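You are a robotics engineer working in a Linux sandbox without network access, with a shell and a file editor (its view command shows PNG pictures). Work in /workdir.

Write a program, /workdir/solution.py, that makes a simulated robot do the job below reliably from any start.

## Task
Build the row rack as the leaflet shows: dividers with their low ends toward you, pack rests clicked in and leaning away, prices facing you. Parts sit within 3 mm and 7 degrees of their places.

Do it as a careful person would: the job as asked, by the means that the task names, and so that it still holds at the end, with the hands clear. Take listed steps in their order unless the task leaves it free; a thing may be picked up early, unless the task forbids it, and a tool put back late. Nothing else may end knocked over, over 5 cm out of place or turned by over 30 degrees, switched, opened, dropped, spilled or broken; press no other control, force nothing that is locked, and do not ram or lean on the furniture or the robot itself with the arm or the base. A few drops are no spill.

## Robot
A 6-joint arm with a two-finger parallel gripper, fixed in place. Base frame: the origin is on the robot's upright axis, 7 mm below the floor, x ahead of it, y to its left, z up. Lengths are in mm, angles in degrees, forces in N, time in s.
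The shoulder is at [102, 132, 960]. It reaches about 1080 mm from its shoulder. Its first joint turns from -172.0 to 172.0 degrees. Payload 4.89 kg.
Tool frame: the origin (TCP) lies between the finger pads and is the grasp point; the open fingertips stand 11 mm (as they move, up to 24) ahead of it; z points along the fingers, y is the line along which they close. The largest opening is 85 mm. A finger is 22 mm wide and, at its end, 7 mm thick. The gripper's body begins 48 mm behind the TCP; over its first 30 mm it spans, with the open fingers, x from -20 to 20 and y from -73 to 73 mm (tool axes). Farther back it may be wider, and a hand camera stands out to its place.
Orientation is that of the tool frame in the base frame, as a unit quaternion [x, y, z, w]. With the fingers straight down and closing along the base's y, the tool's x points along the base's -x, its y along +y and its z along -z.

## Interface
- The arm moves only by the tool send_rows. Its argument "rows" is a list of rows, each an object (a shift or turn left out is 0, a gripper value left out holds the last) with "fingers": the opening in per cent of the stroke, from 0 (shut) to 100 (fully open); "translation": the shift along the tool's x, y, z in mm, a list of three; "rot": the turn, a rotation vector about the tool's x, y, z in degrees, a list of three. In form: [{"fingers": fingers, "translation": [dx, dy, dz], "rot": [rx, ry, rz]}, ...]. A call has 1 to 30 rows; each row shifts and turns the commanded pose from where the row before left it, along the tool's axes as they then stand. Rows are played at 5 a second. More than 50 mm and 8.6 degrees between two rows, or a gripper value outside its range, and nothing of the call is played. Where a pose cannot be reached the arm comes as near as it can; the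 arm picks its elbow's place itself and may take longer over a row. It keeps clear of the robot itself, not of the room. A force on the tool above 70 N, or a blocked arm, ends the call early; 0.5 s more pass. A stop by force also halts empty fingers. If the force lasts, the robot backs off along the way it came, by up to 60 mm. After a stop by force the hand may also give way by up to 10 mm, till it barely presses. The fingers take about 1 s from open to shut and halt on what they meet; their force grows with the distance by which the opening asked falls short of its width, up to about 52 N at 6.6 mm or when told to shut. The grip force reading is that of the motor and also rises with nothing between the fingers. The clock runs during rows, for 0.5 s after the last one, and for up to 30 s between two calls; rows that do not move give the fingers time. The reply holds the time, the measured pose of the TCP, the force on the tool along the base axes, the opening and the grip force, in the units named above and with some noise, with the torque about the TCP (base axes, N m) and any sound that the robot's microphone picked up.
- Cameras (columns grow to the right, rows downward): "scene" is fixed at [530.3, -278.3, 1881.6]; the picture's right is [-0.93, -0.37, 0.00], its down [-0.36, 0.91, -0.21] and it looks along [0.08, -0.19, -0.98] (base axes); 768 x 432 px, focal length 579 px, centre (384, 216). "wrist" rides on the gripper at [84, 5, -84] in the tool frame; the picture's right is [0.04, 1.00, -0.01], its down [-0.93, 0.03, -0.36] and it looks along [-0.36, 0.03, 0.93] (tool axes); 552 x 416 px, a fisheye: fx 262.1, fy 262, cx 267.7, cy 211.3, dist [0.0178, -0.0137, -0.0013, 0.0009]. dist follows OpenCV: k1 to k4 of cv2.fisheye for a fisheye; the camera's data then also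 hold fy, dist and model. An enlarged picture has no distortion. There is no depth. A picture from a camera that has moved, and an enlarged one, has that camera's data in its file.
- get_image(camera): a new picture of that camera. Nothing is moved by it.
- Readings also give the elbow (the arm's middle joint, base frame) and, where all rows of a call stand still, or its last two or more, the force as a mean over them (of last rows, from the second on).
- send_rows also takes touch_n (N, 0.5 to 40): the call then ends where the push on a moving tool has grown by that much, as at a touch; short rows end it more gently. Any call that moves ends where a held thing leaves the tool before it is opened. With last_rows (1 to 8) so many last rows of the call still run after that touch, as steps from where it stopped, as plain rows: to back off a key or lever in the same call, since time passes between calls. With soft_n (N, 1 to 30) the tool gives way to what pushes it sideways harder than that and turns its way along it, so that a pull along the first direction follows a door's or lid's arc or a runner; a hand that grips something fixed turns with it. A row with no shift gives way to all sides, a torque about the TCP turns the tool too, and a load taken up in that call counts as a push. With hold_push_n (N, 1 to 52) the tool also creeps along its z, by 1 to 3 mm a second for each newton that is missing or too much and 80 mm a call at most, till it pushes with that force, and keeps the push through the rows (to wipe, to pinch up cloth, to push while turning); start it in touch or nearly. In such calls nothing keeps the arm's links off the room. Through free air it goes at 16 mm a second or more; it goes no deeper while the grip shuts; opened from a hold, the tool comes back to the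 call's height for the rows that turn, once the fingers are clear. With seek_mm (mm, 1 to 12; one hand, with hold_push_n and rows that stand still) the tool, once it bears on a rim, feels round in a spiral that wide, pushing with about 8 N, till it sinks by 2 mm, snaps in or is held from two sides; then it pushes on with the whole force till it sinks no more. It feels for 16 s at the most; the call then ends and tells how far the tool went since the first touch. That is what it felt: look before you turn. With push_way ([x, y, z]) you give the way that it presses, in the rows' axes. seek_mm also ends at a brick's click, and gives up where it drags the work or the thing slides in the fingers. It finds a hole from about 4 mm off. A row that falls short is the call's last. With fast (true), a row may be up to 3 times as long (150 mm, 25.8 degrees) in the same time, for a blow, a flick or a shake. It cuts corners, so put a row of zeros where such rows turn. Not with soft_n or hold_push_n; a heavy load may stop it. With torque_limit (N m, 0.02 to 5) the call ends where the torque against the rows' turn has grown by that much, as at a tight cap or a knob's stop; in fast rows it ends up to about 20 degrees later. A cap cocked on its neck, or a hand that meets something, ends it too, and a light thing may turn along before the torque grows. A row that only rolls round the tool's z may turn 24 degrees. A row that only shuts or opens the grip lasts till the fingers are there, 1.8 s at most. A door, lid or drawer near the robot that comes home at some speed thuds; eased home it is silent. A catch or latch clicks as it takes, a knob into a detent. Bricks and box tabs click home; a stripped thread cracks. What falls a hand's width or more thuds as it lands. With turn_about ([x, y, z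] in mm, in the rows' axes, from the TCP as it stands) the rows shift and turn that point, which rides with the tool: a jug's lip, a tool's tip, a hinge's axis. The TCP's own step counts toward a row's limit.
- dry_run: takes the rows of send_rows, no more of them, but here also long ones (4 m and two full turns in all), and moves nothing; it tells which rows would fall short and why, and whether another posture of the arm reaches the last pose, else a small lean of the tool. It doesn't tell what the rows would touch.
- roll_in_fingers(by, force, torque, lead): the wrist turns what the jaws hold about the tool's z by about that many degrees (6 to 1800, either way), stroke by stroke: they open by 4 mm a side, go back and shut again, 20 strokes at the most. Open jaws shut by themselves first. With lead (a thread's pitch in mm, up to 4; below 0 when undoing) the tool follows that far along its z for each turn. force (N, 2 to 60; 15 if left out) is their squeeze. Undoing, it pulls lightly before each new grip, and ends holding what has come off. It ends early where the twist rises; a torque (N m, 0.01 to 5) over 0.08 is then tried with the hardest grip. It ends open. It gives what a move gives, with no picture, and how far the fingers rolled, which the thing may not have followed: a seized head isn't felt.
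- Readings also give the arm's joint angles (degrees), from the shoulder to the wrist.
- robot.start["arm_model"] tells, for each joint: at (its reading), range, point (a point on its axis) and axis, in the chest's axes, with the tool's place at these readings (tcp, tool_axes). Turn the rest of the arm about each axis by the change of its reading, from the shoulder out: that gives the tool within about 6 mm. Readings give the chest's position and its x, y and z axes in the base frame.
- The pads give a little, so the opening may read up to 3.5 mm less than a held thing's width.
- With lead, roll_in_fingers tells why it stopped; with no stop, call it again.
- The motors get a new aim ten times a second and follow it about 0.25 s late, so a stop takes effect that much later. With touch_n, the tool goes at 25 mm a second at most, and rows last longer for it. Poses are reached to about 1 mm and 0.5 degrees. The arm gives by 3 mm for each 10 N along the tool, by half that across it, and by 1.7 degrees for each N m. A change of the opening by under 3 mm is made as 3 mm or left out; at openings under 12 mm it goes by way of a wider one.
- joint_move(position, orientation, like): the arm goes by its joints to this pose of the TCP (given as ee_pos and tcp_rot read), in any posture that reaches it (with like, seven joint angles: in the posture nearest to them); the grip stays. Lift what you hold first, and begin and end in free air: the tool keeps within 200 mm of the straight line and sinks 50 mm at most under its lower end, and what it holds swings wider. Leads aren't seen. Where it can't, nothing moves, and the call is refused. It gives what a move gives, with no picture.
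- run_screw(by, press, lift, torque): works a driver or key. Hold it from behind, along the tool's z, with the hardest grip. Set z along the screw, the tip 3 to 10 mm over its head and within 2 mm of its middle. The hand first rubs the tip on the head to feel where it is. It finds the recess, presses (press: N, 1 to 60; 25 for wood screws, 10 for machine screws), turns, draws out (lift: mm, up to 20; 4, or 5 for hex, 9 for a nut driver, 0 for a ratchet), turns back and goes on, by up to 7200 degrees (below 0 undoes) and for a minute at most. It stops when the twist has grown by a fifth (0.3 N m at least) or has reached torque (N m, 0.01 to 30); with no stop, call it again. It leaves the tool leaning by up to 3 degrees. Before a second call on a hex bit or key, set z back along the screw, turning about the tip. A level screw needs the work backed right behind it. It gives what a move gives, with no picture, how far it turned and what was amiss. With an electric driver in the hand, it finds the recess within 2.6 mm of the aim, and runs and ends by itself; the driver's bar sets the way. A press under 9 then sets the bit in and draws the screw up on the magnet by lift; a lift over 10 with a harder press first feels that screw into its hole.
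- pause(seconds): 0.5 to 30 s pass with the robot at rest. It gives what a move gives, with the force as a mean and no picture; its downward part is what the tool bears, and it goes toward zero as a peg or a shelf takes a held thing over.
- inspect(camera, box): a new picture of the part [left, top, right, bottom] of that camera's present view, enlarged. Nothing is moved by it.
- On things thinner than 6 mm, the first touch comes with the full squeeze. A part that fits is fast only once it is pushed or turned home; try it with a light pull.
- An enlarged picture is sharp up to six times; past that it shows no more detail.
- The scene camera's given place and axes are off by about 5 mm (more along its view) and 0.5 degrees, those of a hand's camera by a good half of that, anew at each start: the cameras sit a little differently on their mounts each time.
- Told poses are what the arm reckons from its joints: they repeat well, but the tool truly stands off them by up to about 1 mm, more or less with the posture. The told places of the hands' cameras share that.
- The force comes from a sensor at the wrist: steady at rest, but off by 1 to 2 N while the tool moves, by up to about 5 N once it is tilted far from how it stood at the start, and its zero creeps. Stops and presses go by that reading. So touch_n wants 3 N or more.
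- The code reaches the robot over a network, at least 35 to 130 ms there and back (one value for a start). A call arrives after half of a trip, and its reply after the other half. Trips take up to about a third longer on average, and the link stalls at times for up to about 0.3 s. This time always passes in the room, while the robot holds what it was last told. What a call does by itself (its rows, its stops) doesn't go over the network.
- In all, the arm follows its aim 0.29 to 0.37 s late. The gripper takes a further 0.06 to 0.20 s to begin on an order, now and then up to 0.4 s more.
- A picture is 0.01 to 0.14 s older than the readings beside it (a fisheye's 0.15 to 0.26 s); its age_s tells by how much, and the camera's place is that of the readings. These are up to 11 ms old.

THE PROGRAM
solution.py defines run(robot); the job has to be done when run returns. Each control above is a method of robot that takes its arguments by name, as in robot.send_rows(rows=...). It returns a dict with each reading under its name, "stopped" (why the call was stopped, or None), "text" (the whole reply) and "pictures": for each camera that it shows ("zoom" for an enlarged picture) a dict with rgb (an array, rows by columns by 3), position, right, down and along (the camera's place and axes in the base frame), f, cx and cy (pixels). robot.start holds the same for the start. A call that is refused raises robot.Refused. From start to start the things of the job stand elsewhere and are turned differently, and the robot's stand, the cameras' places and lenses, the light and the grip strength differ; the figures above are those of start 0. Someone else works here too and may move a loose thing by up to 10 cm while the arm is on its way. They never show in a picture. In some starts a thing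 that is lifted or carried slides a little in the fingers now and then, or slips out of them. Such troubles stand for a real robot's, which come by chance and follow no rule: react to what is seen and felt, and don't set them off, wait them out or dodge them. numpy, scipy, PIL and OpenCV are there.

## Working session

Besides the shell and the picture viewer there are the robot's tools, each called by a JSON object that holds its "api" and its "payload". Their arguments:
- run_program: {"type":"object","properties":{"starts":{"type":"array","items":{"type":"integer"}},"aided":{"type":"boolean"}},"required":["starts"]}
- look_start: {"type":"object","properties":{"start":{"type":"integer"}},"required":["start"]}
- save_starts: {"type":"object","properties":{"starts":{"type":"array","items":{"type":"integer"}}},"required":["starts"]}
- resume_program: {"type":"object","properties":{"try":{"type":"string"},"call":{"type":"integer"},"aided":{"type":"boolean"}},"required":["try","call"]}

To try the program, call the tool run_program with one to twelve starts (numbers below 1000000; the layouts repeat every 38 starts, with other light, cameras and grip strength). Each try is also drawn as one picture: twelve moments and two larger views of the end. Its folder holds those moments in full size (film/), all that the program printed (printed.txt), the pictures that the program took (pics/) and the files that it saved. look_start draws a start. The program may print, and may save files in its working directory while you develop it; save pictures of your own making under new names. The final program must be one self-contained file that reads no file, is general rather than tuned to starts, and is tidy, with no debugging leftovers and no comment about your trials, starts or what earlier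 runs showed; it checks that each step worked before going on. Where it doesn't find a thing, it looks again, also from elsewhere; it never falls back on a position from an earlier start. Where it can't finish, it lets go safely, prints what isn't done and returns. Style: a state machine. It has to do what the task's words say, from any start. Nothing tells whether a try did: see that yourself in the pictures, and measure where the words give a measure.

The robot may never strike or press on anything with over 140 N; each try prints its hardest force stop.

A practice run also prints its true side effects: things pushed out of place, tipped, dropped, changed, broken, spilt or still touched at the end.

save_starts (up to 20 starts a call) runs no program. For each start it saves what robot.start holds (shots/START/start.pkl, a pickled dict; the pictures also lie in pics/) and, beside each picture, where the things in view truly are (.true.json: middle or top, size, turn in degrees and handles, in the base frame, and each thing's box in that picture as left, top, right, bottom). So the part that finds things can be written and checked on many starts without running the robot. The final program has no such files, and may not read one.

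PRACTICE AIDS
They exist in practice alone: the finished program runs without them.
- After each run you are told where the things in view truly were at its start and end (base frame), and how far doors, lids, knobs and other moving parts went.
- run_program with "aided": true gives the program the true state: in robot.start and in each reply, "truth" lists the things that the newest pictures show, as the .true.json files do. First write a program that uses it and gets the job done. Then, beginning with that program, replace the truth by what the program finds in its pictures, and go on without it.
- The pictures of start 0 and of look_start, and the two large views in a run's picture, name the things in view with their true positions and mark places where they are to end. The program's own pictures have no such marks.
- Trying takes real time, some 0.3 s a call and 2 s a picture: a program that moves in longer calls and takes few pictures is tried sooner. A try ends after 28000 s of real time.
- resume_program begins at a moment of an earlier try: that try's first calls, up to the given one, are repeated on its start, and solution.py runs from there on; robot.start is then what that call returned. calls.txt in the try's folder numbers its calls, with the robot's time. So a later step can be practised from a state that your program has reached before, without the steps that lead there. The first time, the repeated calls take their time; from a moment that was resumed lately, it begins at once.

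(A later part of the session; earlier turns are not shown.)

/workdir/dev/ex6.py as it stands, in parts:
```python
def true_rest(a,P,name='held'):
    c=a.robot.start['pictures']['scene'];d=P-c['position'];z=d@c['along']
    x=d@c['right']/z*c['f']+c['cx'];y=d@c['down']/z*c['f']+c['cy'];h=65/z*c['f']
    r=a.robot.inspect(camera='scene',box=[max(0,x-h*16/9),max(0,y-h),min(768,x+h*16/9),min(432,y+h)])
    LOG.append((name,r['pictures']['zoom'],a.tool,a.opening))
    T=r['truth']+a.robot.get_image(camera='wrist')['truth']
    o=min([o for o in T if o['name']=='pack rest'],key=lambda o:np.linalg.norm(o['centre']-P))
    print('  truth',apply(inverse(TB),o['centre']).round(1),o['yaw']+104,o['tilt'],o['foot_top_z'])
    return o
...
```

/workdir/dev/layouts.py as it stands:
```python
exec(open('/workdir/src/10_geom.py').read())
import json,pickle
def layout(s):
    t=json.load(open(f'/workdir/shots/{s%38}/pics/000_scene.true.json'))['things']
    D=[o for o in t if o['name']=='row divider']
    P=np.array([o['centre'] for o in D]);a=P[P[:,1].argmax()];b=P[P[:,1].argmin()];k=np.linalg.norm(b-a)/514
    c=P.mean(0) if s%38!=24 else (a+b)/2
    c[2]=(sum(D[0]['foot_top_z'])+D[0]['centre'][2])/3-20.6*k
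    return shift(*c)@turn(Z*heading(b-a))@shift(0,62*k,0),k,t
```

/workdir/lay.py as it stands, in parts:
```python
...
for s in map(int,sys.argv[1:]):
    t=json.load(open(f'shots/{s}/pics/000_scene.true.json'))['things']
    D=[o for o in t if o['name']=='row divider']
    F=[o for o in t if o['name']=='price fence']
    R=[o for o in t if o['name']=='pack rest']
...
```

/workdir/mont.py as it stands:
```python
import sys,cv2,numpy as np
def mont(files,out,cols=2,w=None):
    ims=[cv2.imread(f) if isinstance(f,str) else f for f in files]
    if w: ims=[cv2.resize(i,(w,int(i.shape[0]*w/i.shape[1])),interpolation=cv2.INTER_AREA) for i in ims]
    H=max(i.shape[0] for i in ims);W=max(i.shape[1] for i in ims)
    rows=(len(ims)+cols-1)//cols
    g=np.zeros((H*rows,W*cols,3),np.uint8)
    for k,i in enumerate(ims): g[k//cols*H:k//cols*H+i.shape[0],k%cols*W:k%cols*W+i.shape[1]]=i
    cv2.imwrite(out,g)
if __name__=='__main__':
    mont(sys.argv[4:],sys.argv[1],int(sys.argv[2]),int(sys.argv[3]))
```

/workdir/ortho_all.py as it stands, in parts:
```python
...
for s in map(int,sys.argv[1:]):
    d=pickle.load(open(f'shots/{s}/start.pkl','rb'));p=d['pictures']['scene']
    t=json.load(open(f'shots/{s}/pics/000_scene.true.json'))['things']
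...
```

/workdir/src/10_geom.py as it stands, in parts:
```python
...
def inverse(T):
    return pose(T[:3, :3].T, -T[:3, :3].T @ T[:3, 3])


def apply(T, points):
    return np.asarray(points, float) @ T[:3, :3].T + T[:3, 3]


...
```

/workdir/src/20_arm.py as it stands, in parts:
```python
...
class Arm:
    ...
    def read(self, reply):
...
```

```bash
cd /workdir && cat runs/016_start42/printed.txt | head -32
```

```text
[[722.0, 314.0, 796.0], [711.0, 268.0, 796.0], [609.0, -139.0, 796.0]]
approach p [ 324.5 -131.1    4.3] err [-0.7  0.2  2.5] [ 0.3 -0.1  0.2] F [ 0.3 -0.7  1. ] M [0.07 0.05 0.05] op 50.6 0.0 stopped in row 6 
grip p [ 324.2 -130.9    7.6]  F [ 0.1 -0.1 -0.1] M [ 0.01 -0.01  0.02] op 34.6 42.4  
lay p [-125.3 -290.7    7.7] err [-0.7  0.2  7.7] [ 0.2  0.3 -0.4] F [0.3 0.5 0.6] M [0.01 0.01 0.  ] op 34.6 42.8 stopped in row 8 
grip p [-125.3 -290.8    7.7]  F [0.1 0.1 0.1] M [ 0.   -0.02  0.01] op 49.9 0.0  
  truth [-126.8 -291.2  -17.7] 271.0 110 [728.0, 783.0]
approach p [-153.8 -289.9   -3.1] err [ 0.1 -0.2  0.4] [-0.1 -0.2  0. ] F [ 2.7 -0.9  0.7] M [-0.01  0.2   0.08] op 49.9 0.1  
grip p [-153.9 -289.9   -3. ]  F [ 2.5 -0.7  0.8] M [-0.03  0.19  0.04] op 34.6 42.7  
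lift p [-153.6 -289.8  116.5] err [ 0.1 -0.4  0. ] [-0.1 -0.2  0. ] F [ 2.6 -0.6  0.6] M [-0.03  0.14 -0.03] op 34.6 43.5  
  truth [ 233.7 -149.8  146.3] 180.0 10 [879.0, 961.0]
  truth [ 234.2 -155.8  148.3] 180.0 0 [883.0, 961.0]
into holder p [ 233.7 -179.5   55.8] err [-1.6 -0.3 10.8] [ 0.1 -0.2 -0. ] F [-1.4 -0.1 -1.1] M [ 0.15 -0.19 -0.12] op 34.6 42.6 stopped in row 1 
seek p [ 233.2 -178.9   46.2]  F [-2.8  0.4  3.9] M [ 0.13 -0.27 -0.21] op 33.9 42.4 stopped in row 5: it sank and bears again, or is held from two sides; the commanded pose is now the measured one {'the tool went since the first touch': [0.5, 0.5, -8.7]}
ease p [ 233.2 -178.8   46.9] err [ 0.1  0.  -0.8] [0. 0. 0.] F [-1.9  0.1 -2.2] M [ 0.15 -0.23 -0.19] op 33.9 42.9  
grip p [ 233.3 -178.6   46.9]  F [-1.9  0.1 -2. ] M [ 0.12 -0.24 -0.19] op 49.9 0.1  
up p [ 233.1 -178.3  167. ] err [ 0.6  0.  -0.7] [0. 0. 0.] F [-1.9 -0.1 -2.2] M [ 0.2  -0.19 -0.17] op 49.9 0.1  
  truth [ 232.7 -154.1   25.3] 180.0 0 [760.0, 838.0]
grip p [ 233.3 -156.9   52.8]  F [ 0.  -0.1  0.1] M [0.   0.   0.01] op 34.6 42.6  
out p [ 233.9 -157.6   67.6] err [-0.2 -0.7 -0. ] [ 0.1 -0.1  0. ] F [ 0.1 -0.4 -0.4] M [ 0.05  0.05 -0.01] op 34.6 42.8  
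  truth [  0.7  15.8 146.3] 0.0 0 [881.0, 959.0]
into socket p [ 0.6 19.7 67. ] err [ 0.5 -0.7 15. ] [-0.3 -0.2  0.1] F [ 0.2 -0.3 -0.3] M [0.04 0.03 0.02] op 34.6 43.1 stopped in row 1 
still p [ 0.6 19.7 67. ]  F [-0.  -0.1  0.1] M [0.   0.   0.03] op 34.6 42.7  
  truth [ 0.7 15.8 39.3] 0.0 0 [774.0, 853.0]
seek p [-0.2 21.2 58.8]  F [ 0.  -0.5  6.9] M [ 0.03 -0.03  0.02] op 34.6 42.5 stopped in row 5: it sank and bears again, or is held from two sides; the commanded pose is now the measured one {'the tool went since the first touch': [1.7, 0.2, -8.3]}
  truth [ 0.2 17.7 31.3] 0.0 0 [766.0, 844.0]
push p [-0.2 21.4 58.7] err [ 0.2 -0.1  1.4] [-0.  -0.1 -0. ] F [-0.3 -0.4  4. ] M [-0.03 -0.05  0.01] op 34.6 42.6  
push p [-0.1 21.7 58.7] err [ 0.4 -0.2  2.9] [-0.  -0.1 -0. ] F [-0.3 -0.8  6.6] M [-0.01 -0.05  0.01] op 34.6 42.6  
push p [-0.3 21.9 58.6] err [ 0.7 -0.1  4.3] [0. 0. 0.] F [-0.3 -1.8 10.5] M [-0.07 -0.05  0.02] op 34.6 42.7  
push p [-0.3 22.  58.6] err [ 0.8 -0.1  5.8] [0. 0. 0.] F [-0.3 -2.8 13.1] M [-0.11 -0.09  0.01] op 34.6 43.1  
push p [-0.4 22.1 58.6] err [0.9 0.  7.3] [0. 0. 0.] F [-0.1 -3.4 15.1] M [-0.16 -0.06  0.  ] op 34.6 42.8  
push p [-0.5 22.2 58.5] err [1.  0.  8.7] [0.  0.1 0. ] F [ 0.1 -4.  19.1] M [-0.27 -0.08 -0.01] op 34.6 42.2  
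push p [-0.5 22.2 58.4] err [ 1.   0.  10.1] [0.  0.1 0. ] F [ 0.3 -4.5 21.3] M [-0.33 -0.05 -0.01] op 34.6 43.3  
```

```bash
cd /workdir
python -c "
import pickle,cv2,numpy as np
from mont import mont
L=pickle.load(open('runs/016_start42/log.pkl','rb'))
print([(i,l[0],l[1]['rgb'].shape[0]) for i,l in enumerate(L)])
g=lambda a:(255*(a[:,:,::-1]/255)**.7).astype('u1')
mont([g(l[1]['rgb']) for l in L if l[1]['rgb'].shape[0]==552][4:],'/tmp/a.png',5,400)
"; cat dev/fit2.py | head -60
```

```text
[(0, 'laid', 432), (1, 'held', 552), (2, 'held', 552), (3, 'held', 432), (4, 'held', 432), (5, 'over', 552), (6, 'stand', 432), (7, 'stand', 552), (8, 'stand', 552), (9, 'stand', 552), (10, 'stand', 552), (11, 'stand', 552), (12, 'top', 552), (13, 'held', 552), (14, 'held', 432), (15, 'over', 552), (16, 'held', 432), (17, 'held', 432), (18, 'in', 552), (19, 'held', 432), (20, 'held', 432), (21, 'done', 552), (22, 'done', 432), (23, 'done', 552), (24, 'done', 552), (25, 'done', 552)]
exec(open('/workdir/dev/shapefit.py').read())
from mont import mont
L=pickle.load(open('runs/007_start4/log.pkl','rb'))
xc,PB,TB=pickle.load(open('dev/cal4.pkl','rb'))
def run(vs,P,f,T0,sp,reaches,sg=2,mask=None,gain=.6):
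    K=list(P);n=len(vs)
    def build(x):
        so,ri=f(dict(zip(K,x[6+6*n:])));return so,ri,T0@twist(x[:6])
    corr=lambda x,j:xc[6:12]+x[6+6*j:12+6*j]
    x,s=fit(vs,build,np.r_[np.zeros(6+6*n),list(P.values())],list(sp)+[.15,.15,.15,.02,.02,.02]*n+[sg]*len(K),reaches,corr,spacing=1.5,mask=mask)
    print(x[:6].round(2));print({k:(round(float(a),2),round(float(b),2)) for k,a,b in zip(K,x[6+6*n:],s[6+6*n:])})
    so,ri,T=build(x);sh=Shape(so,ri,1.5);print((inverse(TB)@T).round(3))
    return [draw(vs[j],sh,T,corr(x,j),gain) for j in range(n)]
def rest(p):
    w=p['w']/2
    wedge=[(s*w,y,z) for s in (-1,1) for y,z in ((p['yf'],p['fh']),(p['yb'],p['fh']),(p['ytb'],p['top']),(p['yt'],p['top']))]
    ten=np.vstack([block(0,p['ty'],p['tl'],p['tw'],(0,-p['th']+p['ch'])),block(0,p['ty'],p['tl']-2*p['cw'],p['tw']-2*p['cw'],(-p['th'],))])
    return [block(0,0,p['fl'],p['fw'],(0,p['fh'])),np.array(wedge),ten],[]
if __name__=='__main__':
    P=dict(w=33,yf=-13.5,yb=13.5,ytb=13.5,yt=5,fh=6,top=68,fl=34,fw=30.5,tl=18.5,tw=12.5,th=10,ch=2,cw=1.2,ty=0)
    T0=shift(514,-234,756)@turn(Z*-95)@turn(X*110)@shift(0,0,-29)
    ims=run([V(L[i][1]) for i in (8,9,10,11)],P,rest,T0,[2]*6,[3,2,2,1.5,1,1,.6,.5,.5])
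    def div(p):
        o=rounded([(-p['L']/2,0,.5),(p['L']/2,0,.5),(p['L']/2,p['H'],p['r1']),(p['a'],p['H'],p['r2']),(-p['L']/2,p['h'],p['r3'])])
        return [np.array([(x,s*p['t']/2,z) for s in (-1,1) for x,z in o])],[]
    P=dict(L=95,H=71,a=15,h=32,r1=8,r2=15,r3=6,t=4)
    T0=TB@shift(210,-62,-15)@turn(Z*-90)
    ims+=run([V(L[i][1]) for i in (14,12,13)],P,div,T0,[2,2,.01,.1,.1,.1],[3,3,2,2,1.5,1,1,.6,.5,.5],sg=4,mask=lambda p,w:p[:,2]>15,gain=1)[:2]
    mont(ims,'pics/m.png',3)
```

View /tmp/a.png

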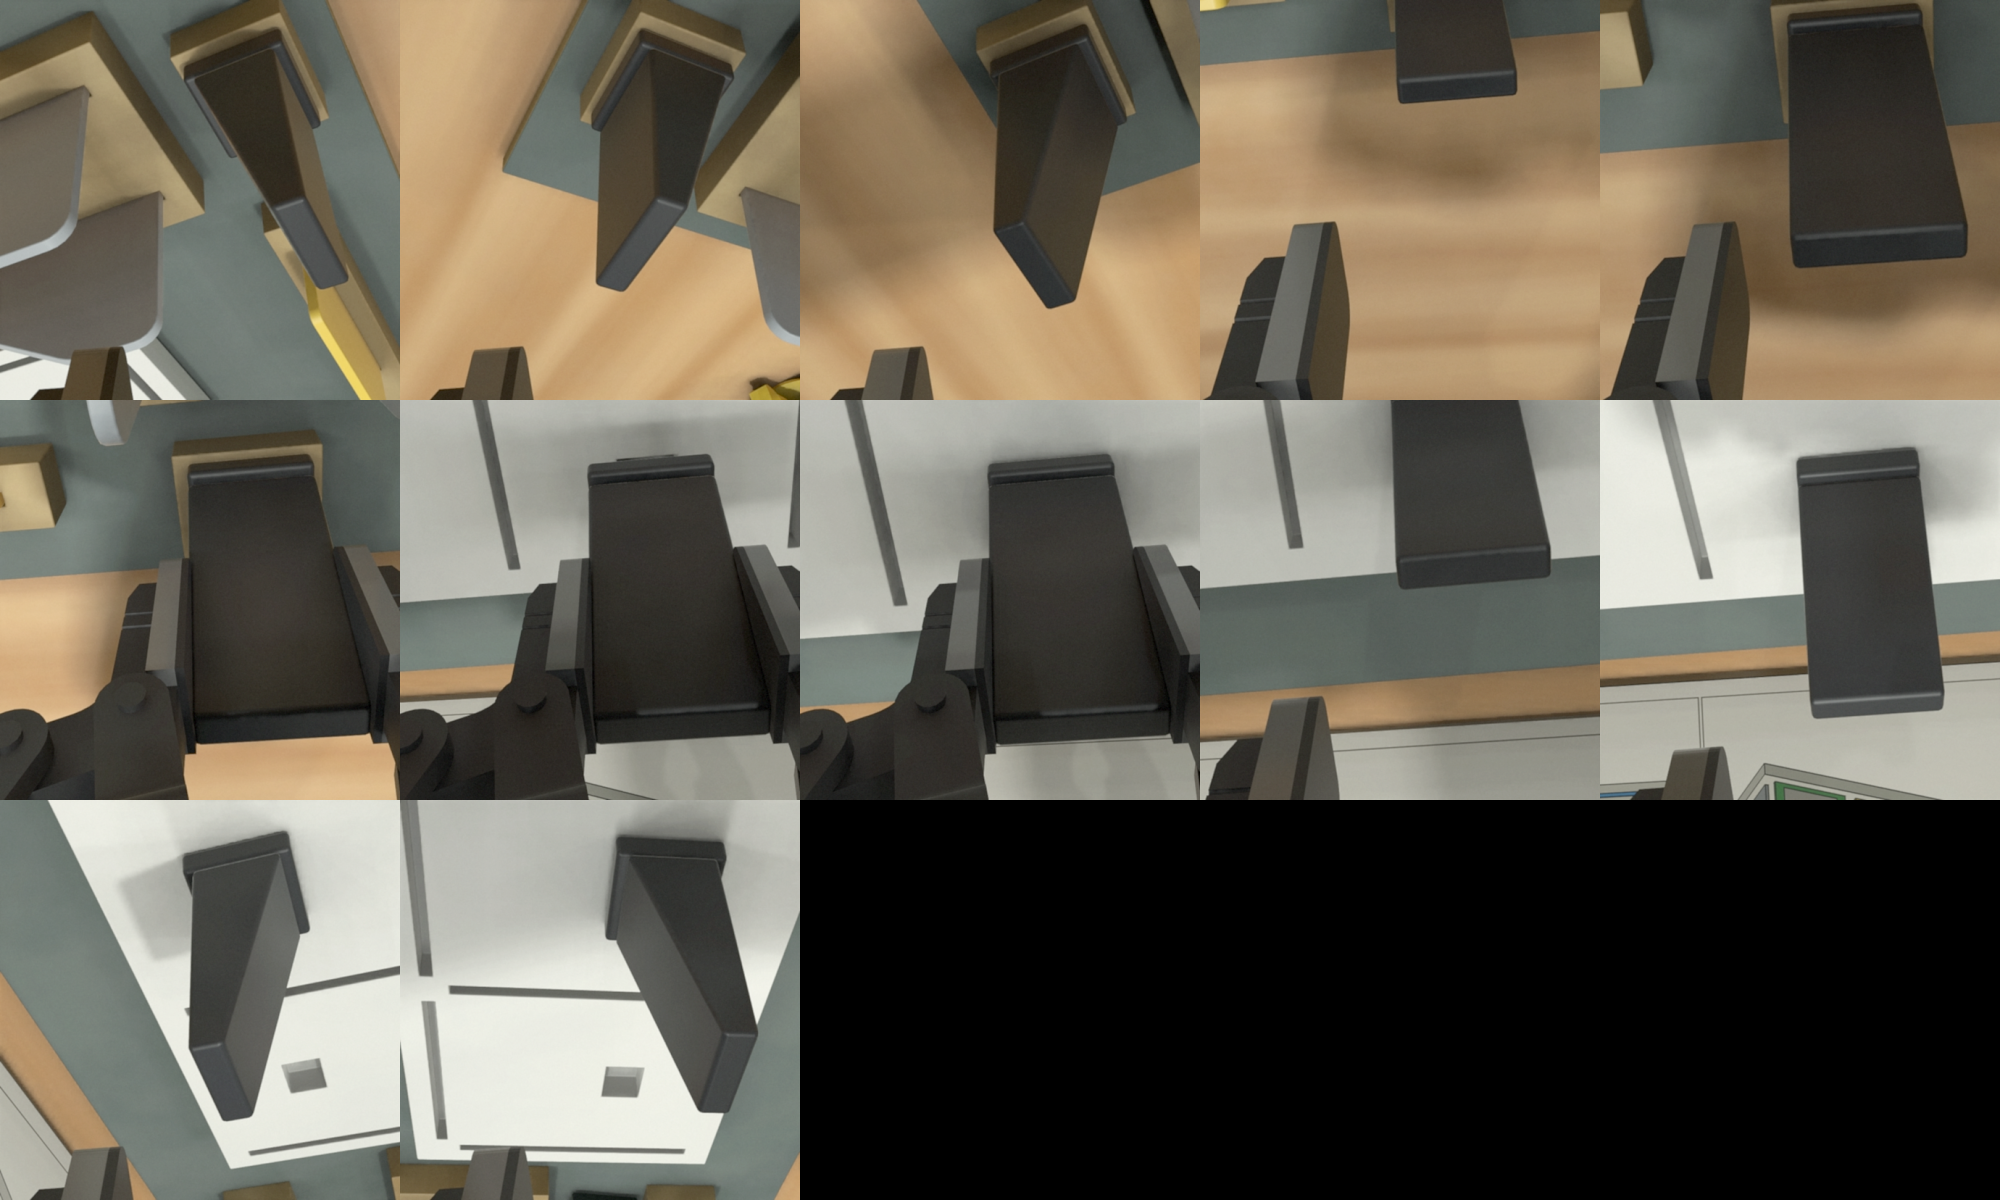

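{"api": "save_starts", "payload": {"starts": [38000,38001,38002,38003,38004,38005,38006,38007,38008,38009,38010,38011,38012,38013,38014,38015,38016,38017,38018,38019]}}

```text
shots/38000: start.pkl, pics/000_scene.true.json, pics/000_wrist.true.json
shots/38001: start.pkl, pics/000_scene.true.json, pics/000_wrist.true.json
shots/38002: start.pkl, pics/000_scene.true.json, pics/000_wrist.true.json
shots/38003: start.pkl, pics/000_scene.true.json, pics/000_wrist.true.json
shots/38004: start.pkl, pics/000_scene.true.json, pics/000_wrist.true.json
shots/38005: start.pkl, pics/000_scene.true.json, pics/000_wrist.true.json
shots/38006: start.pkl, pics/000_scene.true.json, pics/000_wrist.true.json
shots/38007: start.pkl, pics/000_scene.true.json, pics/000_wrist.true.json
shots/38008: start.pkl, pics/000_scene.true.json, pics/000_wrist.true.json
shots/38009: start.pkl, pics/000_scene.true.json, pics/000_wrist.true.json
shots/38010: start.pkl, pics/000_scene.true.json, pics/000_wrist.true.json
shots/38011: start.pkl, pics/000_scene.true.json, pics/000_wrist.true.json
shots/38012: start.pkl, pics/000_scene.true.json, pics/000_wrist.true.json
shots/38013: start.pkl, pics/000_scene.true.json, pics/000_wrist.true.json
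shots/38014: start.pkl, pics/000_scene.true.json, pics/000_wrist.true.json
shots/38015: start.pkl, pics/000_scene.true.json, pics/000_wrist.true.json
shots/38016: start.pkl, pics/000_scene.true.json, pics/000_wrist.true.json
shots/38017: start.pkl, pics/000_scene.true.json, pics/000_wrist.true.json
shots/38018: start.pkl, pics/000_scene.true.json, pics/000_wrist.true.json
shots/38019: start.pkl, pics/000_scene.true.json, pics/000_wrist.true.json
```

{"api": "save_starts", "payload": {"starts": [38020,38021,38022,38023,38024,38025,38026,38027,38028,38029,38030,38031,38032,38033,38034,38035,38036,38037,42,76024]}}

```text
shots/38020: start.pkl, pics/000_scene.true.json, pics/000_wrist.true.json
shots/38021: start.pkl, pics/000_scene.true.json, pics/000_wrist.true.json
shots/38022: start.pkl, pics/000_scene.true.json, pics/000_wrist.true.json
shots/38023: start.pkl, pics/000_scene.true.json, pics/000_wrist.true.json
start 38024: the simulator could not run this start; take another
shots/38025: start.pkl, pics/000_scene.true.json, pics/000_wrist.true.json
shots/38026: start.pkl, pics/000_scene.true.json, pics/000_wrist.true.json
shots/38027: start.pkl, pics/000_scene.true.json, pics/000_wrist.true.json
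shots/38028: start.pkl, pics/000_scene.true.json, pics/000_wrist.true.json
shots/38029: start.pkl, pics/000_scene.true.json, pics/000_wrist.true.json
shots/38030: start.pkl, pics/000_scene.true.json, pics/000_wrist.true.json
shots/38031: start.pkl, pics/000_scene.true.json, pics/000_wrist.true.json
shots/38032: start.pkl, pics/000_scene.true.json, pics/000_wrist.true.json
shots/38033: start.pkl, pics/000_scene.true.json, pics/000_wrist.true.json
shots/38034: start.pkl, pics/000_scene.true.json, pics/000_wrist.true.json
shots/38035: start.pkl, pics/000_scene.true.json, pics/000_wrist.true.json
shots/38036: start.pkl, pics/000_scene.true.json, pics/000_wrist.true.json
shots/38037: start.pkl, pics/000_scene.true.json, pics/000_wrist.true.json
shots/42: start.pkl, pics/000_scene.true.json, pics/000_wrist.true.json
start 76024: the simulator could not run this start; take another
```

```bash
cd /workdir && cat > dev/leaf.py <<'EOF'
exec(open('/workdir/dev/layouts.py').read())
import sys,os; sys.path.insert(0,'/workdir')
from mont import mont
ims=[];names={}
S=[s for s in list(range(38))+list(range(38000,38038)) if os.path.exists(f'shots/{s}/start.pkl')]
for s in S:
    TB,k,t=layout(s);p=pickle.load(open(f'shots/{s}/start.pkl','rb'))['pictures']['scene']
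    tt=json.load(open(f'shots/{s}/pics/000_scene.true.json'))['things']
    ex=[(o['name'],apply(inverse(TB),o['centre']).round().astype(int).tolist()) for o in tt if o['name'] not in('row divider','price fence','pack rest') and 'centre' in o]
    if s>=38000: print(s,ex)
    u,v=np.meshgrid(np.linspace(-230,230,250),np.linspace(340,-20,195))
    P=apply(TB,np.stack([u,135+v*.59,-24+v*.81],-1).reshape(-1,3)*k)-p['position']
    z=P@p['along'];x=(P@p['right']/z*p['f']+p['cx']).reshape(u.shape);y=(P@p['down']/z*p['f']+p['cy']).reshape(u.shape)
    im=cv2.remap(p['rgb'][:,:,::-1].copy(),x.astype('f4'),y.astype('f4'),cv2.INTER_CUBIC);cv2.putText(im,str(s),(3,14),0,.5,(0,0,255));ims.append(im)
mont(ims[38:],'/tmp/a.png',8);mont(ims[:38],'/tmp/b.png',8)
EOF
python dev/leaf.py
```

```text
38000 [('yellow t-shirt', [452, 81, 11])]
38001 []
38002 [('glue shelf', [212, -379, -15]), ('row rack parts board', [0, -33, -13])]
38003 [('row rack parts board', [0, -36, -15]), ('row rack base', [0, 0, -10])]
38004 []
38005 []
38006 []
38007 [('glue shelf', [57, -110, 17]), ('stand plinth', [-187, -279, 42]), ('row rack parts board', [-1, -33, -14]), ('row rack base', [-1, -2, -9])]
38008 [('row rack parts board', [-1, -33, -15]), ('row rack base', [-1, 0, -10])]
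38009 [('stand pillar', [20, -364, -19]), ('glue shelf', [376, -223, -19]), ('row rack parts board', [0, -35, -15]), ('row rack base', [0, 0, -10])]
38010 []
38011 []
38012 []
38013 [('row rack parts board', [0, -35, -15]), ('row rack base', [0, 0, -10])]
38014 []
38015 [('row rack parts board', [0, -34, -14]), ('row rack base', [0, 0, -9])]
38016 [('row rack parts board', [0, -33, -14]), ('row rack base', [0, 0, -9])]
38017 [('row rack parts board', [0, -35, -15]), ('row rack base', [0, 0, -10])]
38018 [('thumb nut', [177, -114, -3]), ('thumb nut', [-45, -91, -10])]
38019 [('row rack parts board', [0, -33, -14]), ('row rack base', [0, 0, -9])]
38020 []
38021 []
38022 [('row rack parts board', [-1, -33, -14]), ('row rack base', [0, 0, -9]), ('yellow t-shirt', [452, 81, 11]), ('row rack leaflet', [-6, 234, 97])]
38023 [('row rack parts board', [0, -33, -14]), ('row rack base', [0, 0, -10]), ('row rack leaflet', [76, 231, 107])]
38025 [('row rack parts board', [0, -33, -14]), ('row rack base', [0, 0, -9])]
38026 []
38027 []
38028 [('row rack parts board', [-5, -35, -14]), ('row rack base', [-4, -2, -9])]
38029 [('row rack parts board', [0, -33, -14]), ('row rack base', [0, 0, -10])]
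38030 [('stand pillar', [169, -124, -10]), ('row rack parts board', [0, -34, -15]), ('row rack base', [-1, 0, -10]), ('thumb nut', [341, -95, -20]), ('row rack leaflet', [154, 239, 101])]
38031 [('row rack parts board', [0, -34, -14]), ('row rack base', [0, -1, -10])]
38032 []
38033 []
38034 [('row rack parts board', [0, -34, -15]), ('row rack base', [1, 0, -10]), ('row rack leaflet', [0, 230, 97])]
38035 [('glue shelf', [306, -366, -16]), ('yellow t-shirt', [452, 82, 10])]
38036 [('yellow t-shirt', [451, 81, 11])]
38037 [('row rack parts board', [1, -33, -14]), ('row rack base', [1, 0, -10])]
```

View /tmp/a.png

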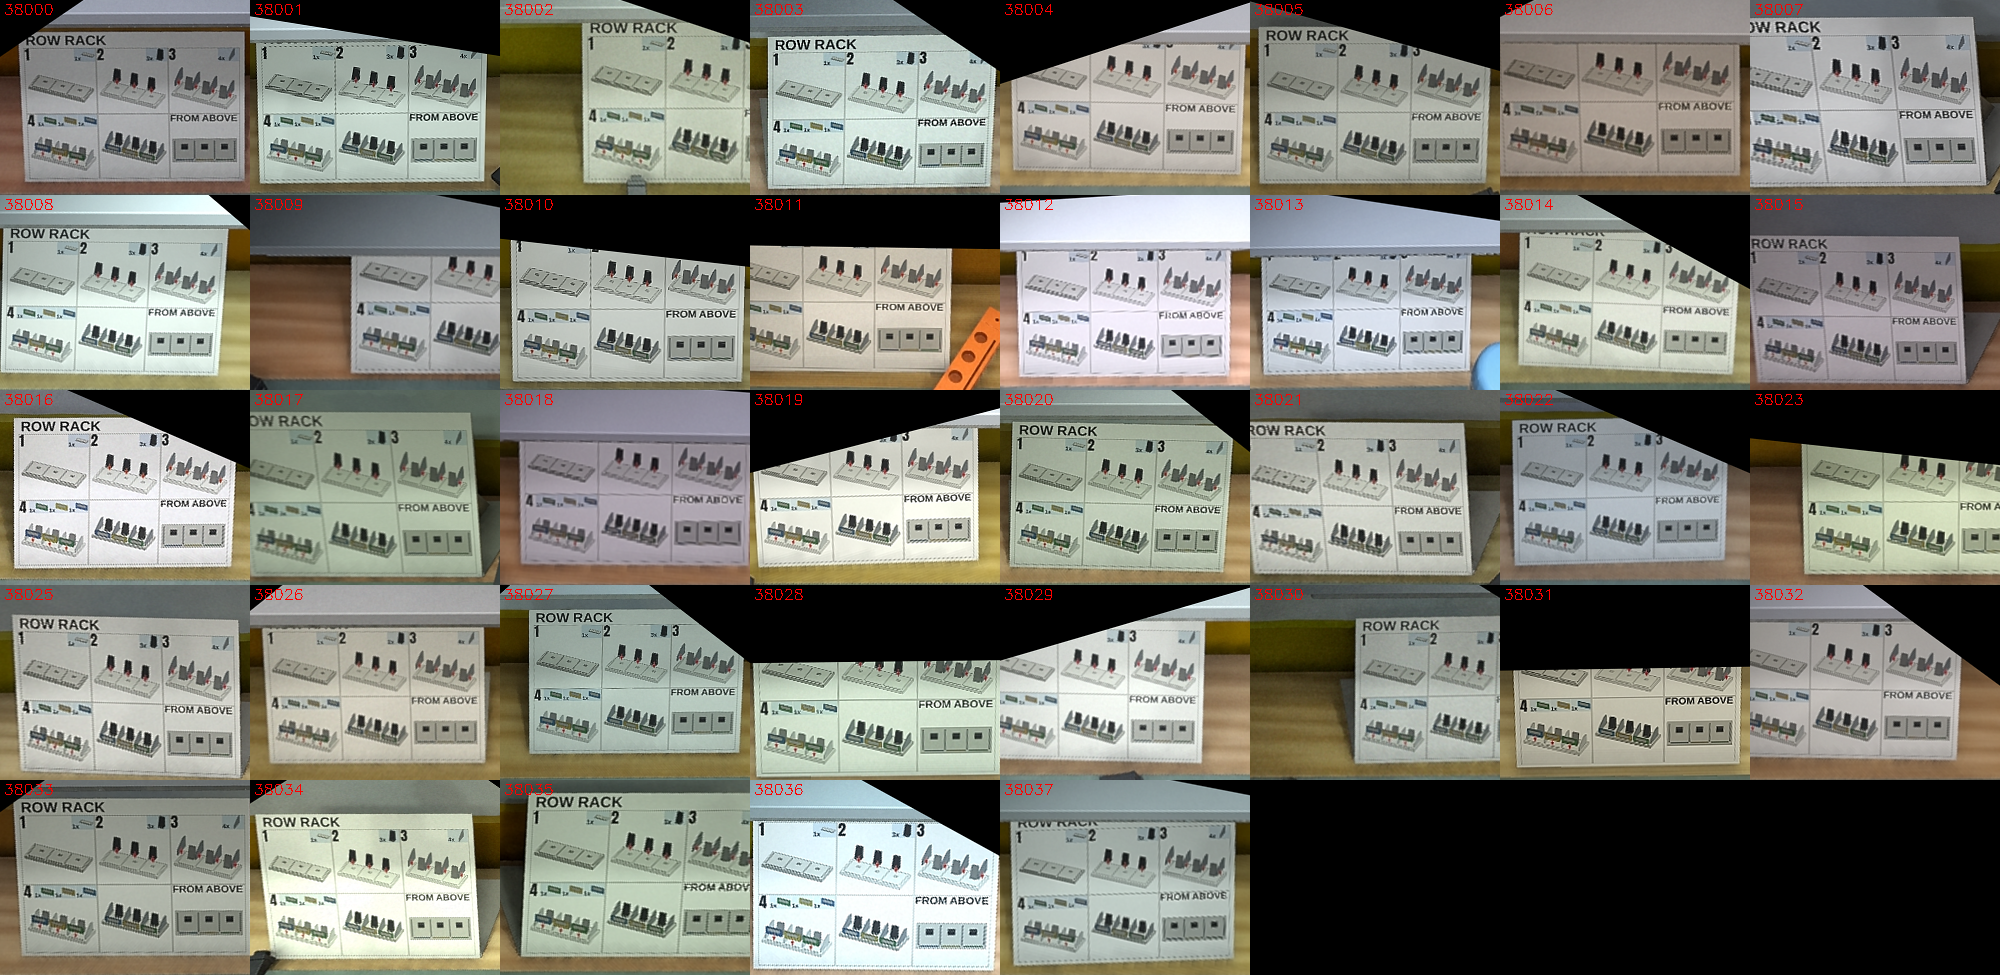

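```bash
cd /workdir && cat > dev/tops.py <<'EOF'
exec(open('/workdir/dev/layouts.py').read())
import sys,os; sys.path.insert(0,'/workdir')
from mont import mont
ims=[]
S=[s for s in range(38000,38038) if os.path.exists(f'shots/{s}/start.pkl')]
for s in S:
    TB,k,t=layout(s);p=pickle.load(open(f'shots/{s}/start.pkl','rb'))['pictures']['scene']
    u,v=np.meshgrid(np.linspace(-480,620,500),np.linspace(260,-460,327))
    P=apply(TB,np.stack([u,v,0*u-15],-1).reshape(-1,3))-p['position']
    z=P@p['along'];x=(P@p['right']/z*p['f']+p['cx']).reshape(u.shape);y=(P@p['down']/z*p['f']+p['cy']).reshape(u.shape)
    im=cv2.remap(p['rgb'][:,:,::-1].copy(),x.astype('f4'),y.astype('f4'),cv2.INTER_CUBIC);cv2.putText(im,str(s-38000),(3,18),0,.7,(0,0,255),2);ims.append(im)
mont(ims[:20],'/tmp/a.png',4);mont(ims[20:],'/tmp/b.png',4)
EOF
python dev/tops.py
```

```text
(no output)
```

View /tmp/a.png

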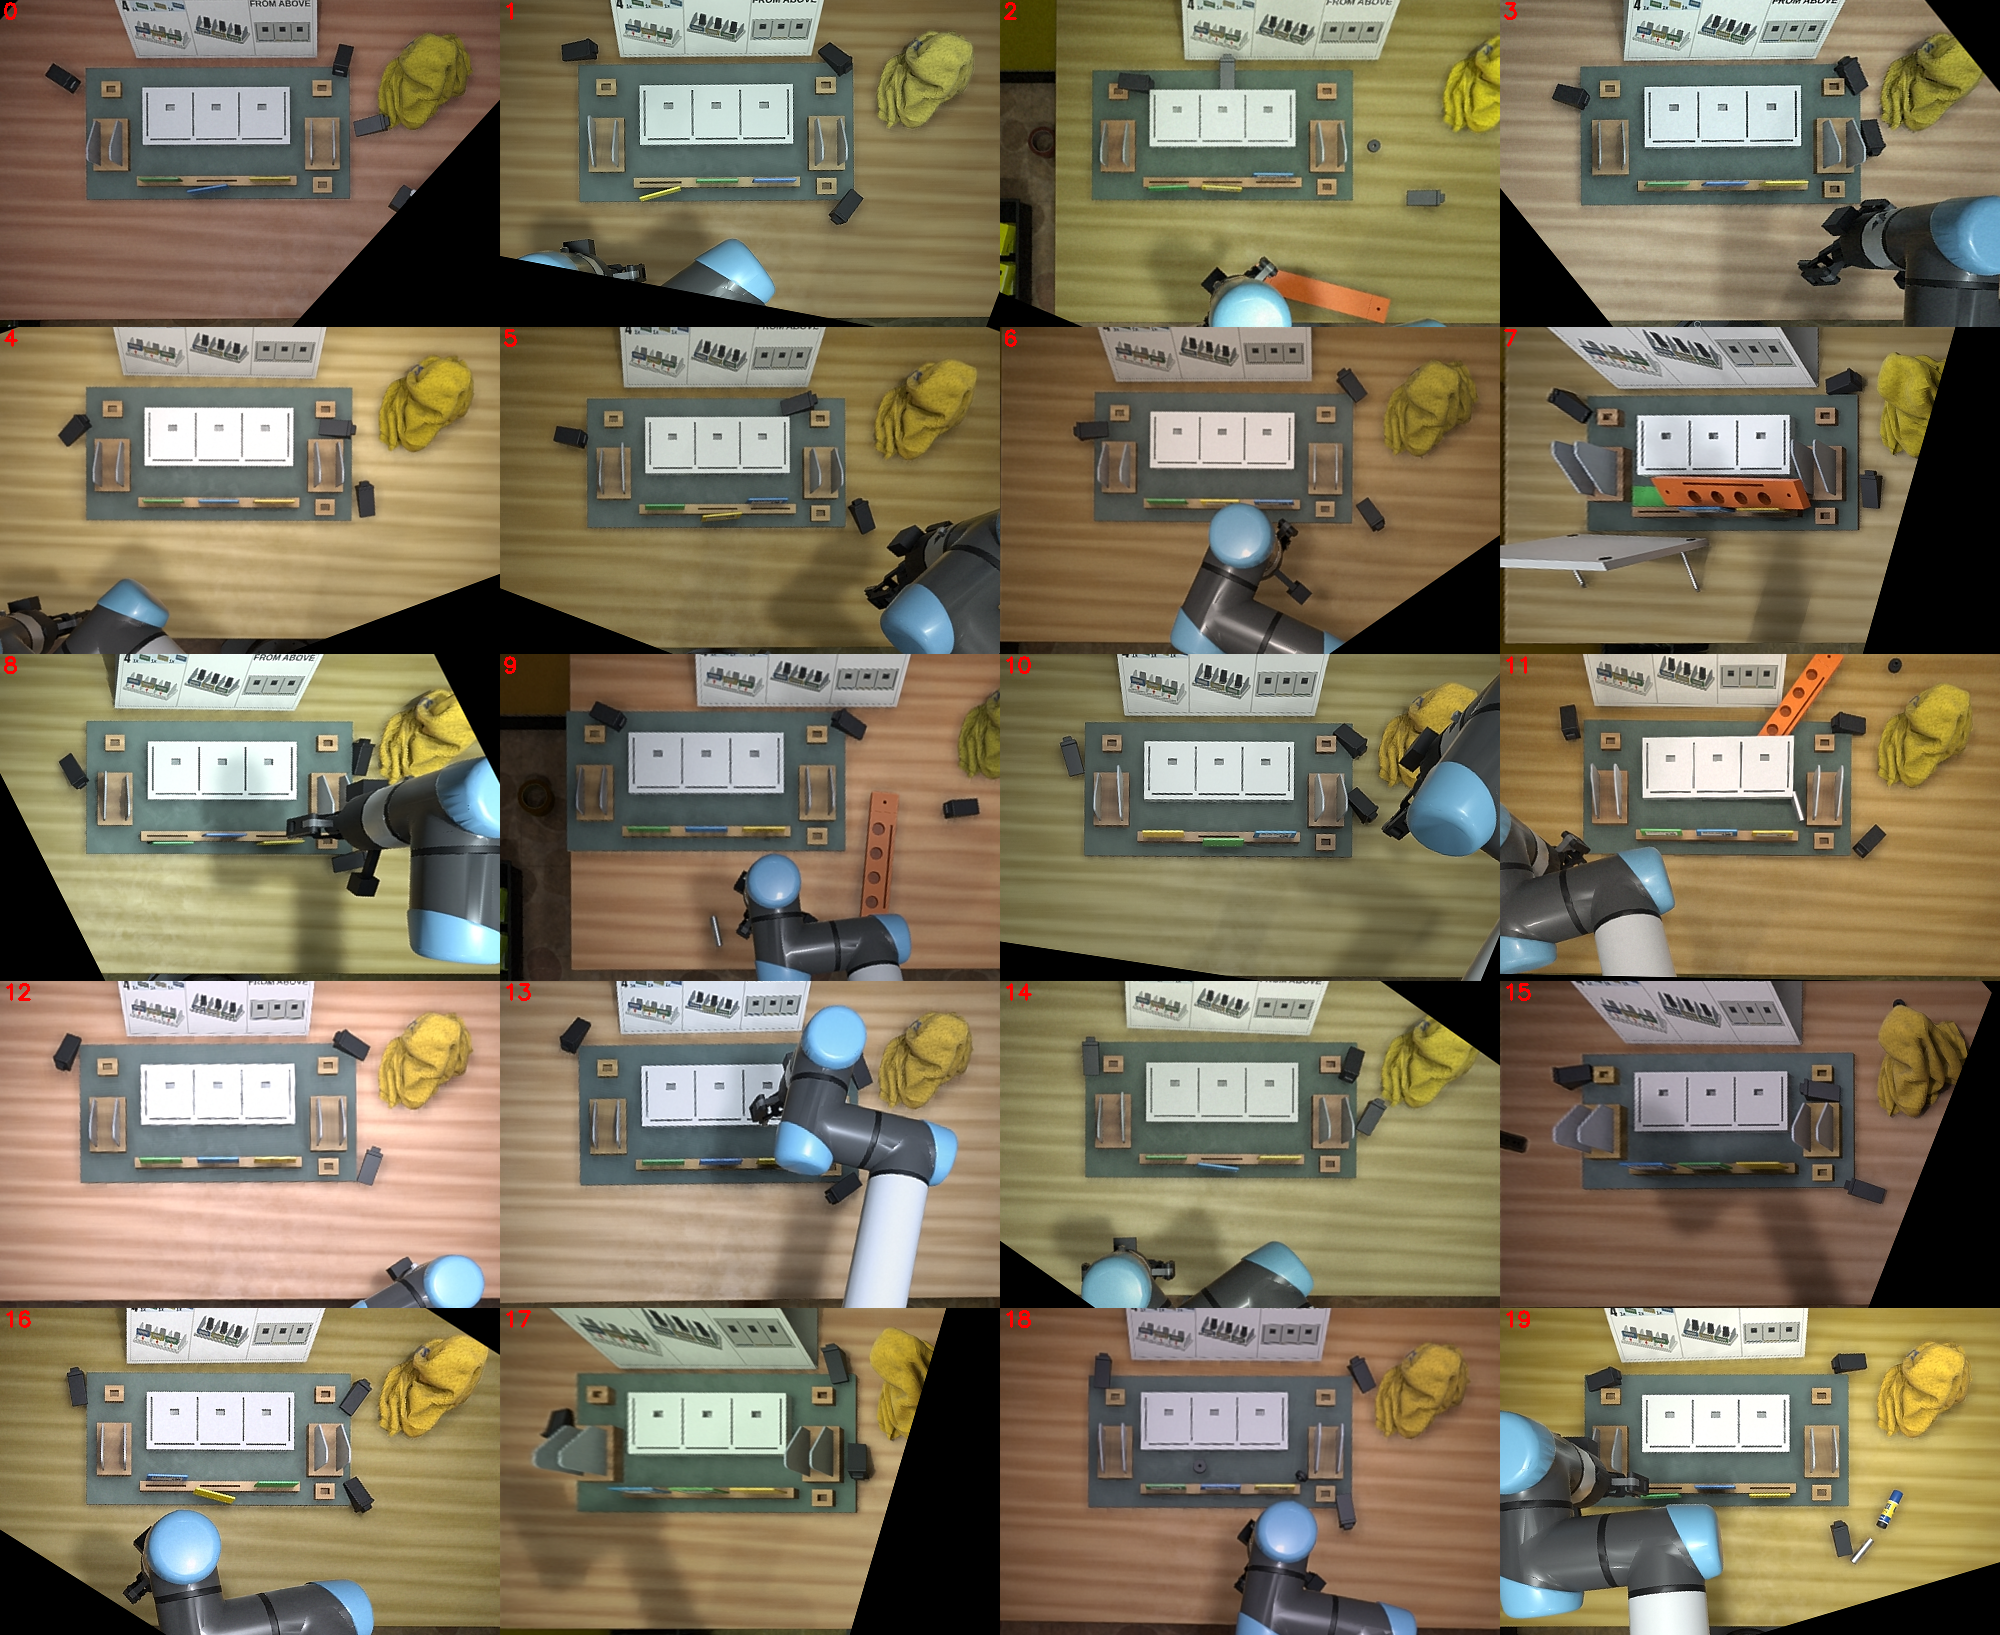

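View /tmp/b.png

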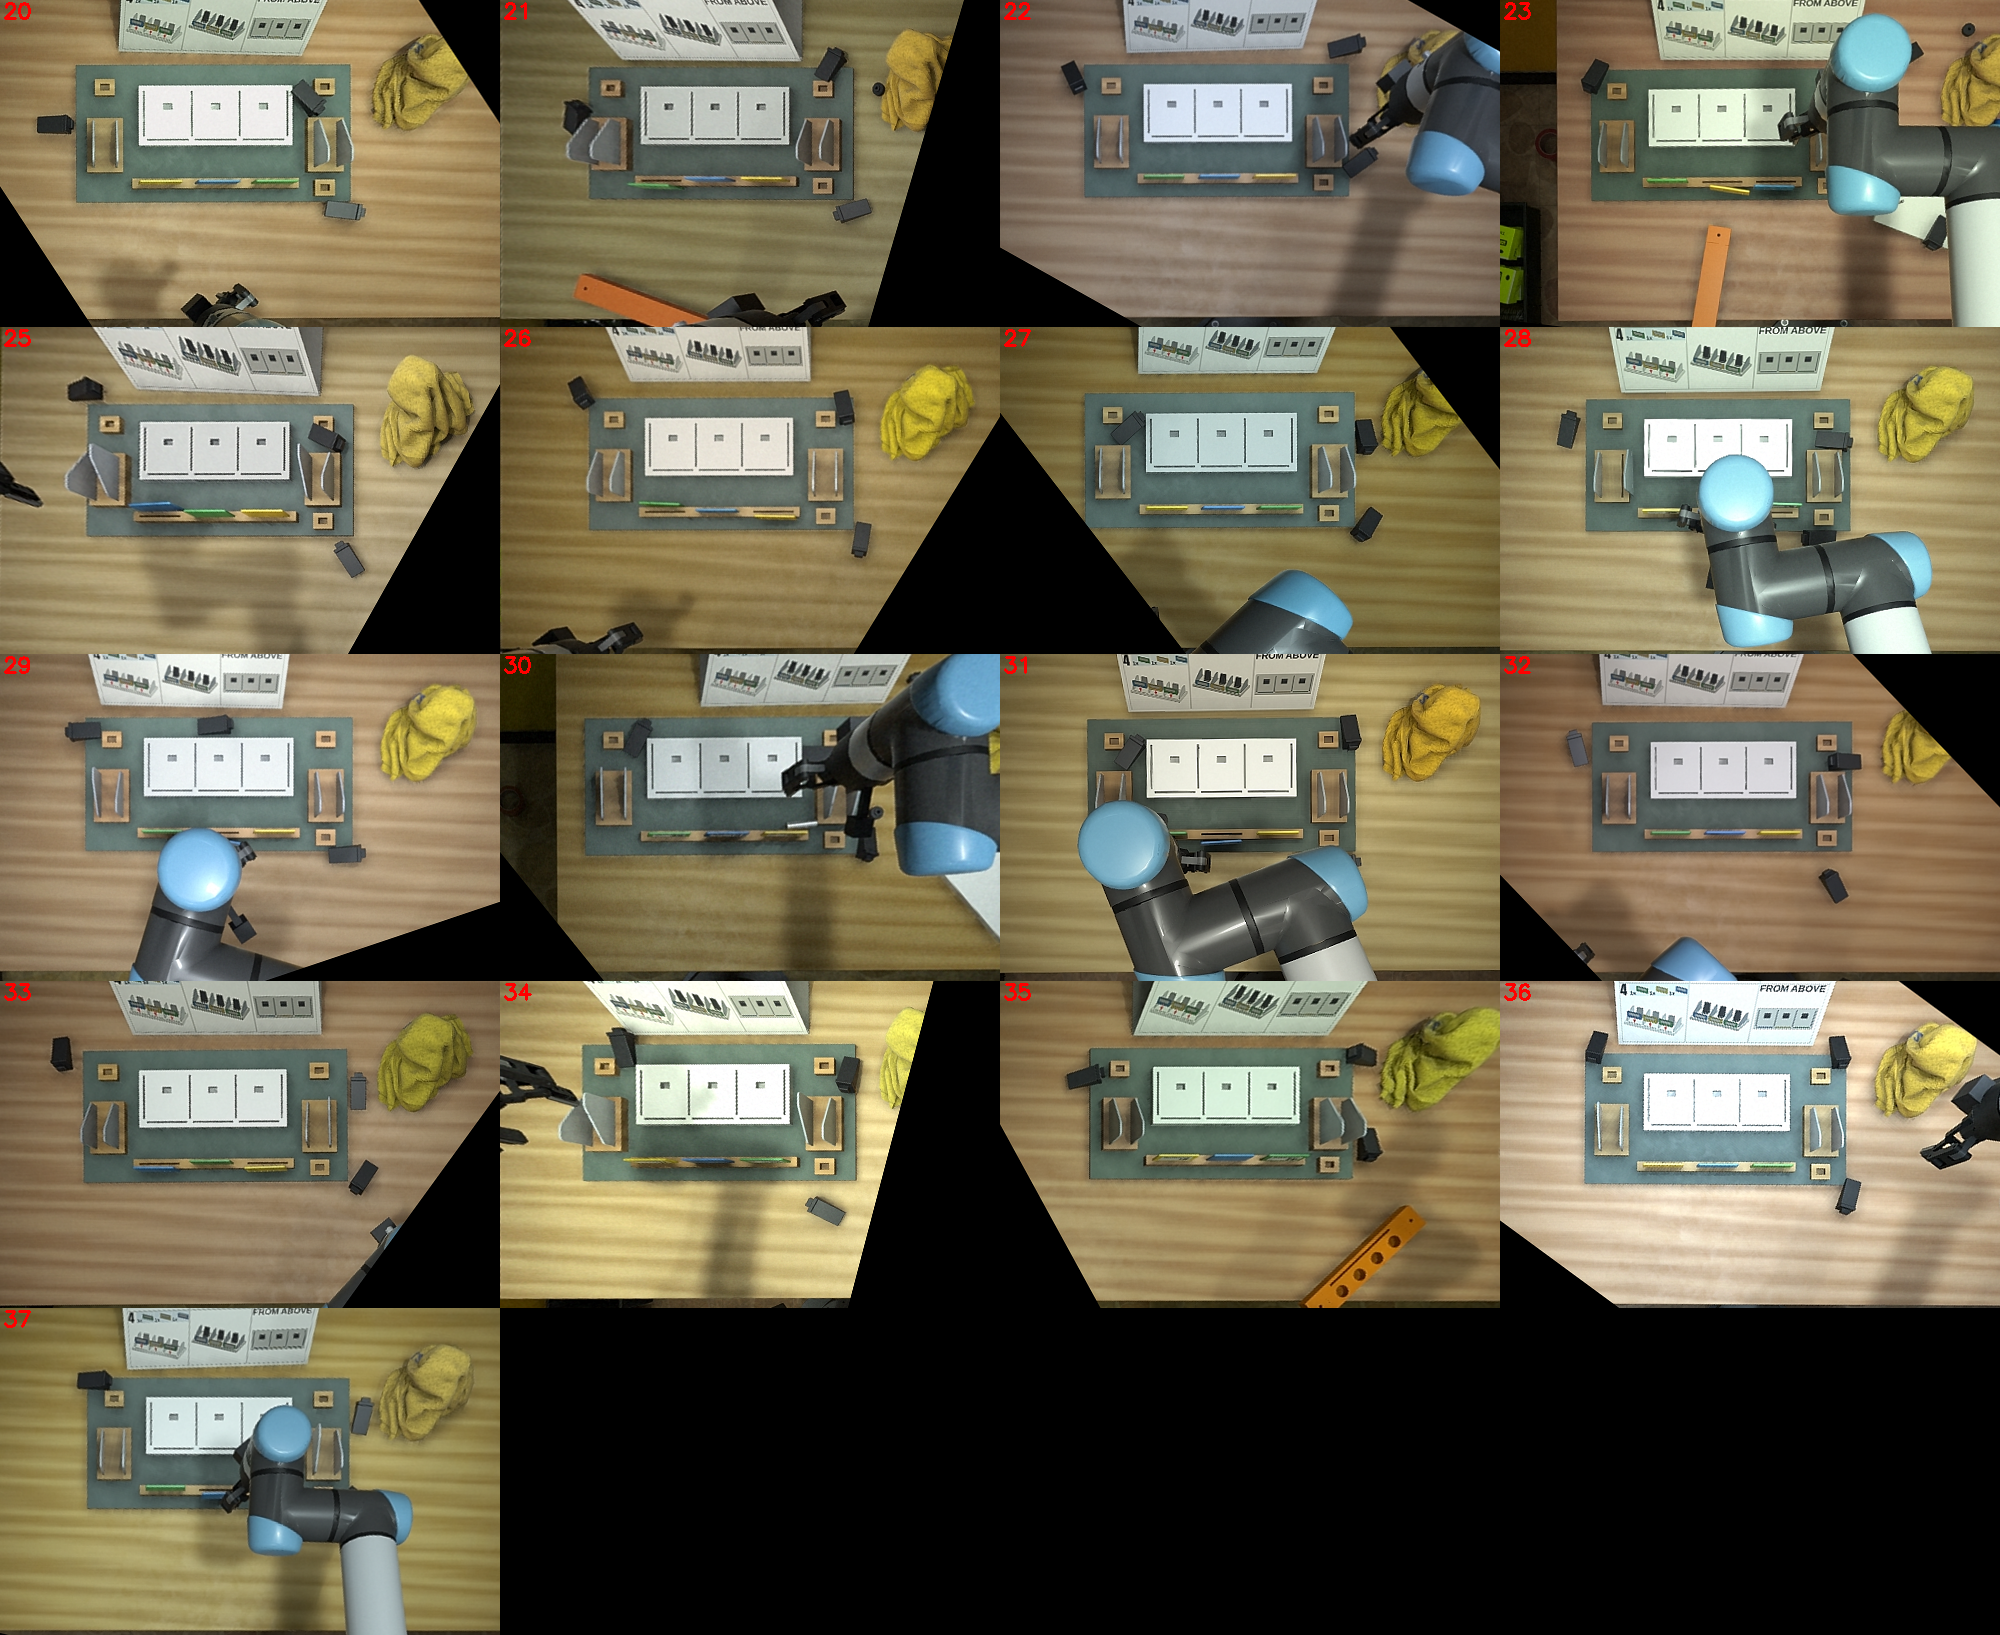

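```bash
cd /workdir && python -c "
import pickle,cv2,numpy as np
from mont import mont
ims=[]
for r in ('008','009'):
    L=pickle.load(open(f'runs/{r}_start4/log.pkl','rb'))
    print([(i,l[0],l[1]['rgb'].shape[0]) for i,l in enumerate(L)])
    g=lambda a:(255*(a[:,:,::-1]/255)**.9).astype('u1')
    ims+=[g(l[1]['rgb']) for l in L]
mont(ims[-20:],'/tmp/a.png',5,400)
"
```

```text
[(0, 'pre', 552), (1, 'held', 552), (2, 'held', 552), (3, 'held', 432)]
[(0, 'pre', 552), (1, 'held', 552), (2, 'held', 552), (3, 'held', 432), (4, 'held', 432), (5, 'held', 552), (6, 'held', 432), (7, 'over', 552), (8, 'over', 432), (9, 'in', 552), (10, 'stand', 432), (11, 'stand', 552), (12, 'top', 552), (13, 'held', 552), (14, 'over', 552), (15, 'over', 432), (16, 'in', 552), (17, 'done', 432), (18, 'div', 432), (19, 'over', 552), (20, 'done', 432), (21, 'fence', 432), (22, 'over', 552), (23, 'done', 432)]
```

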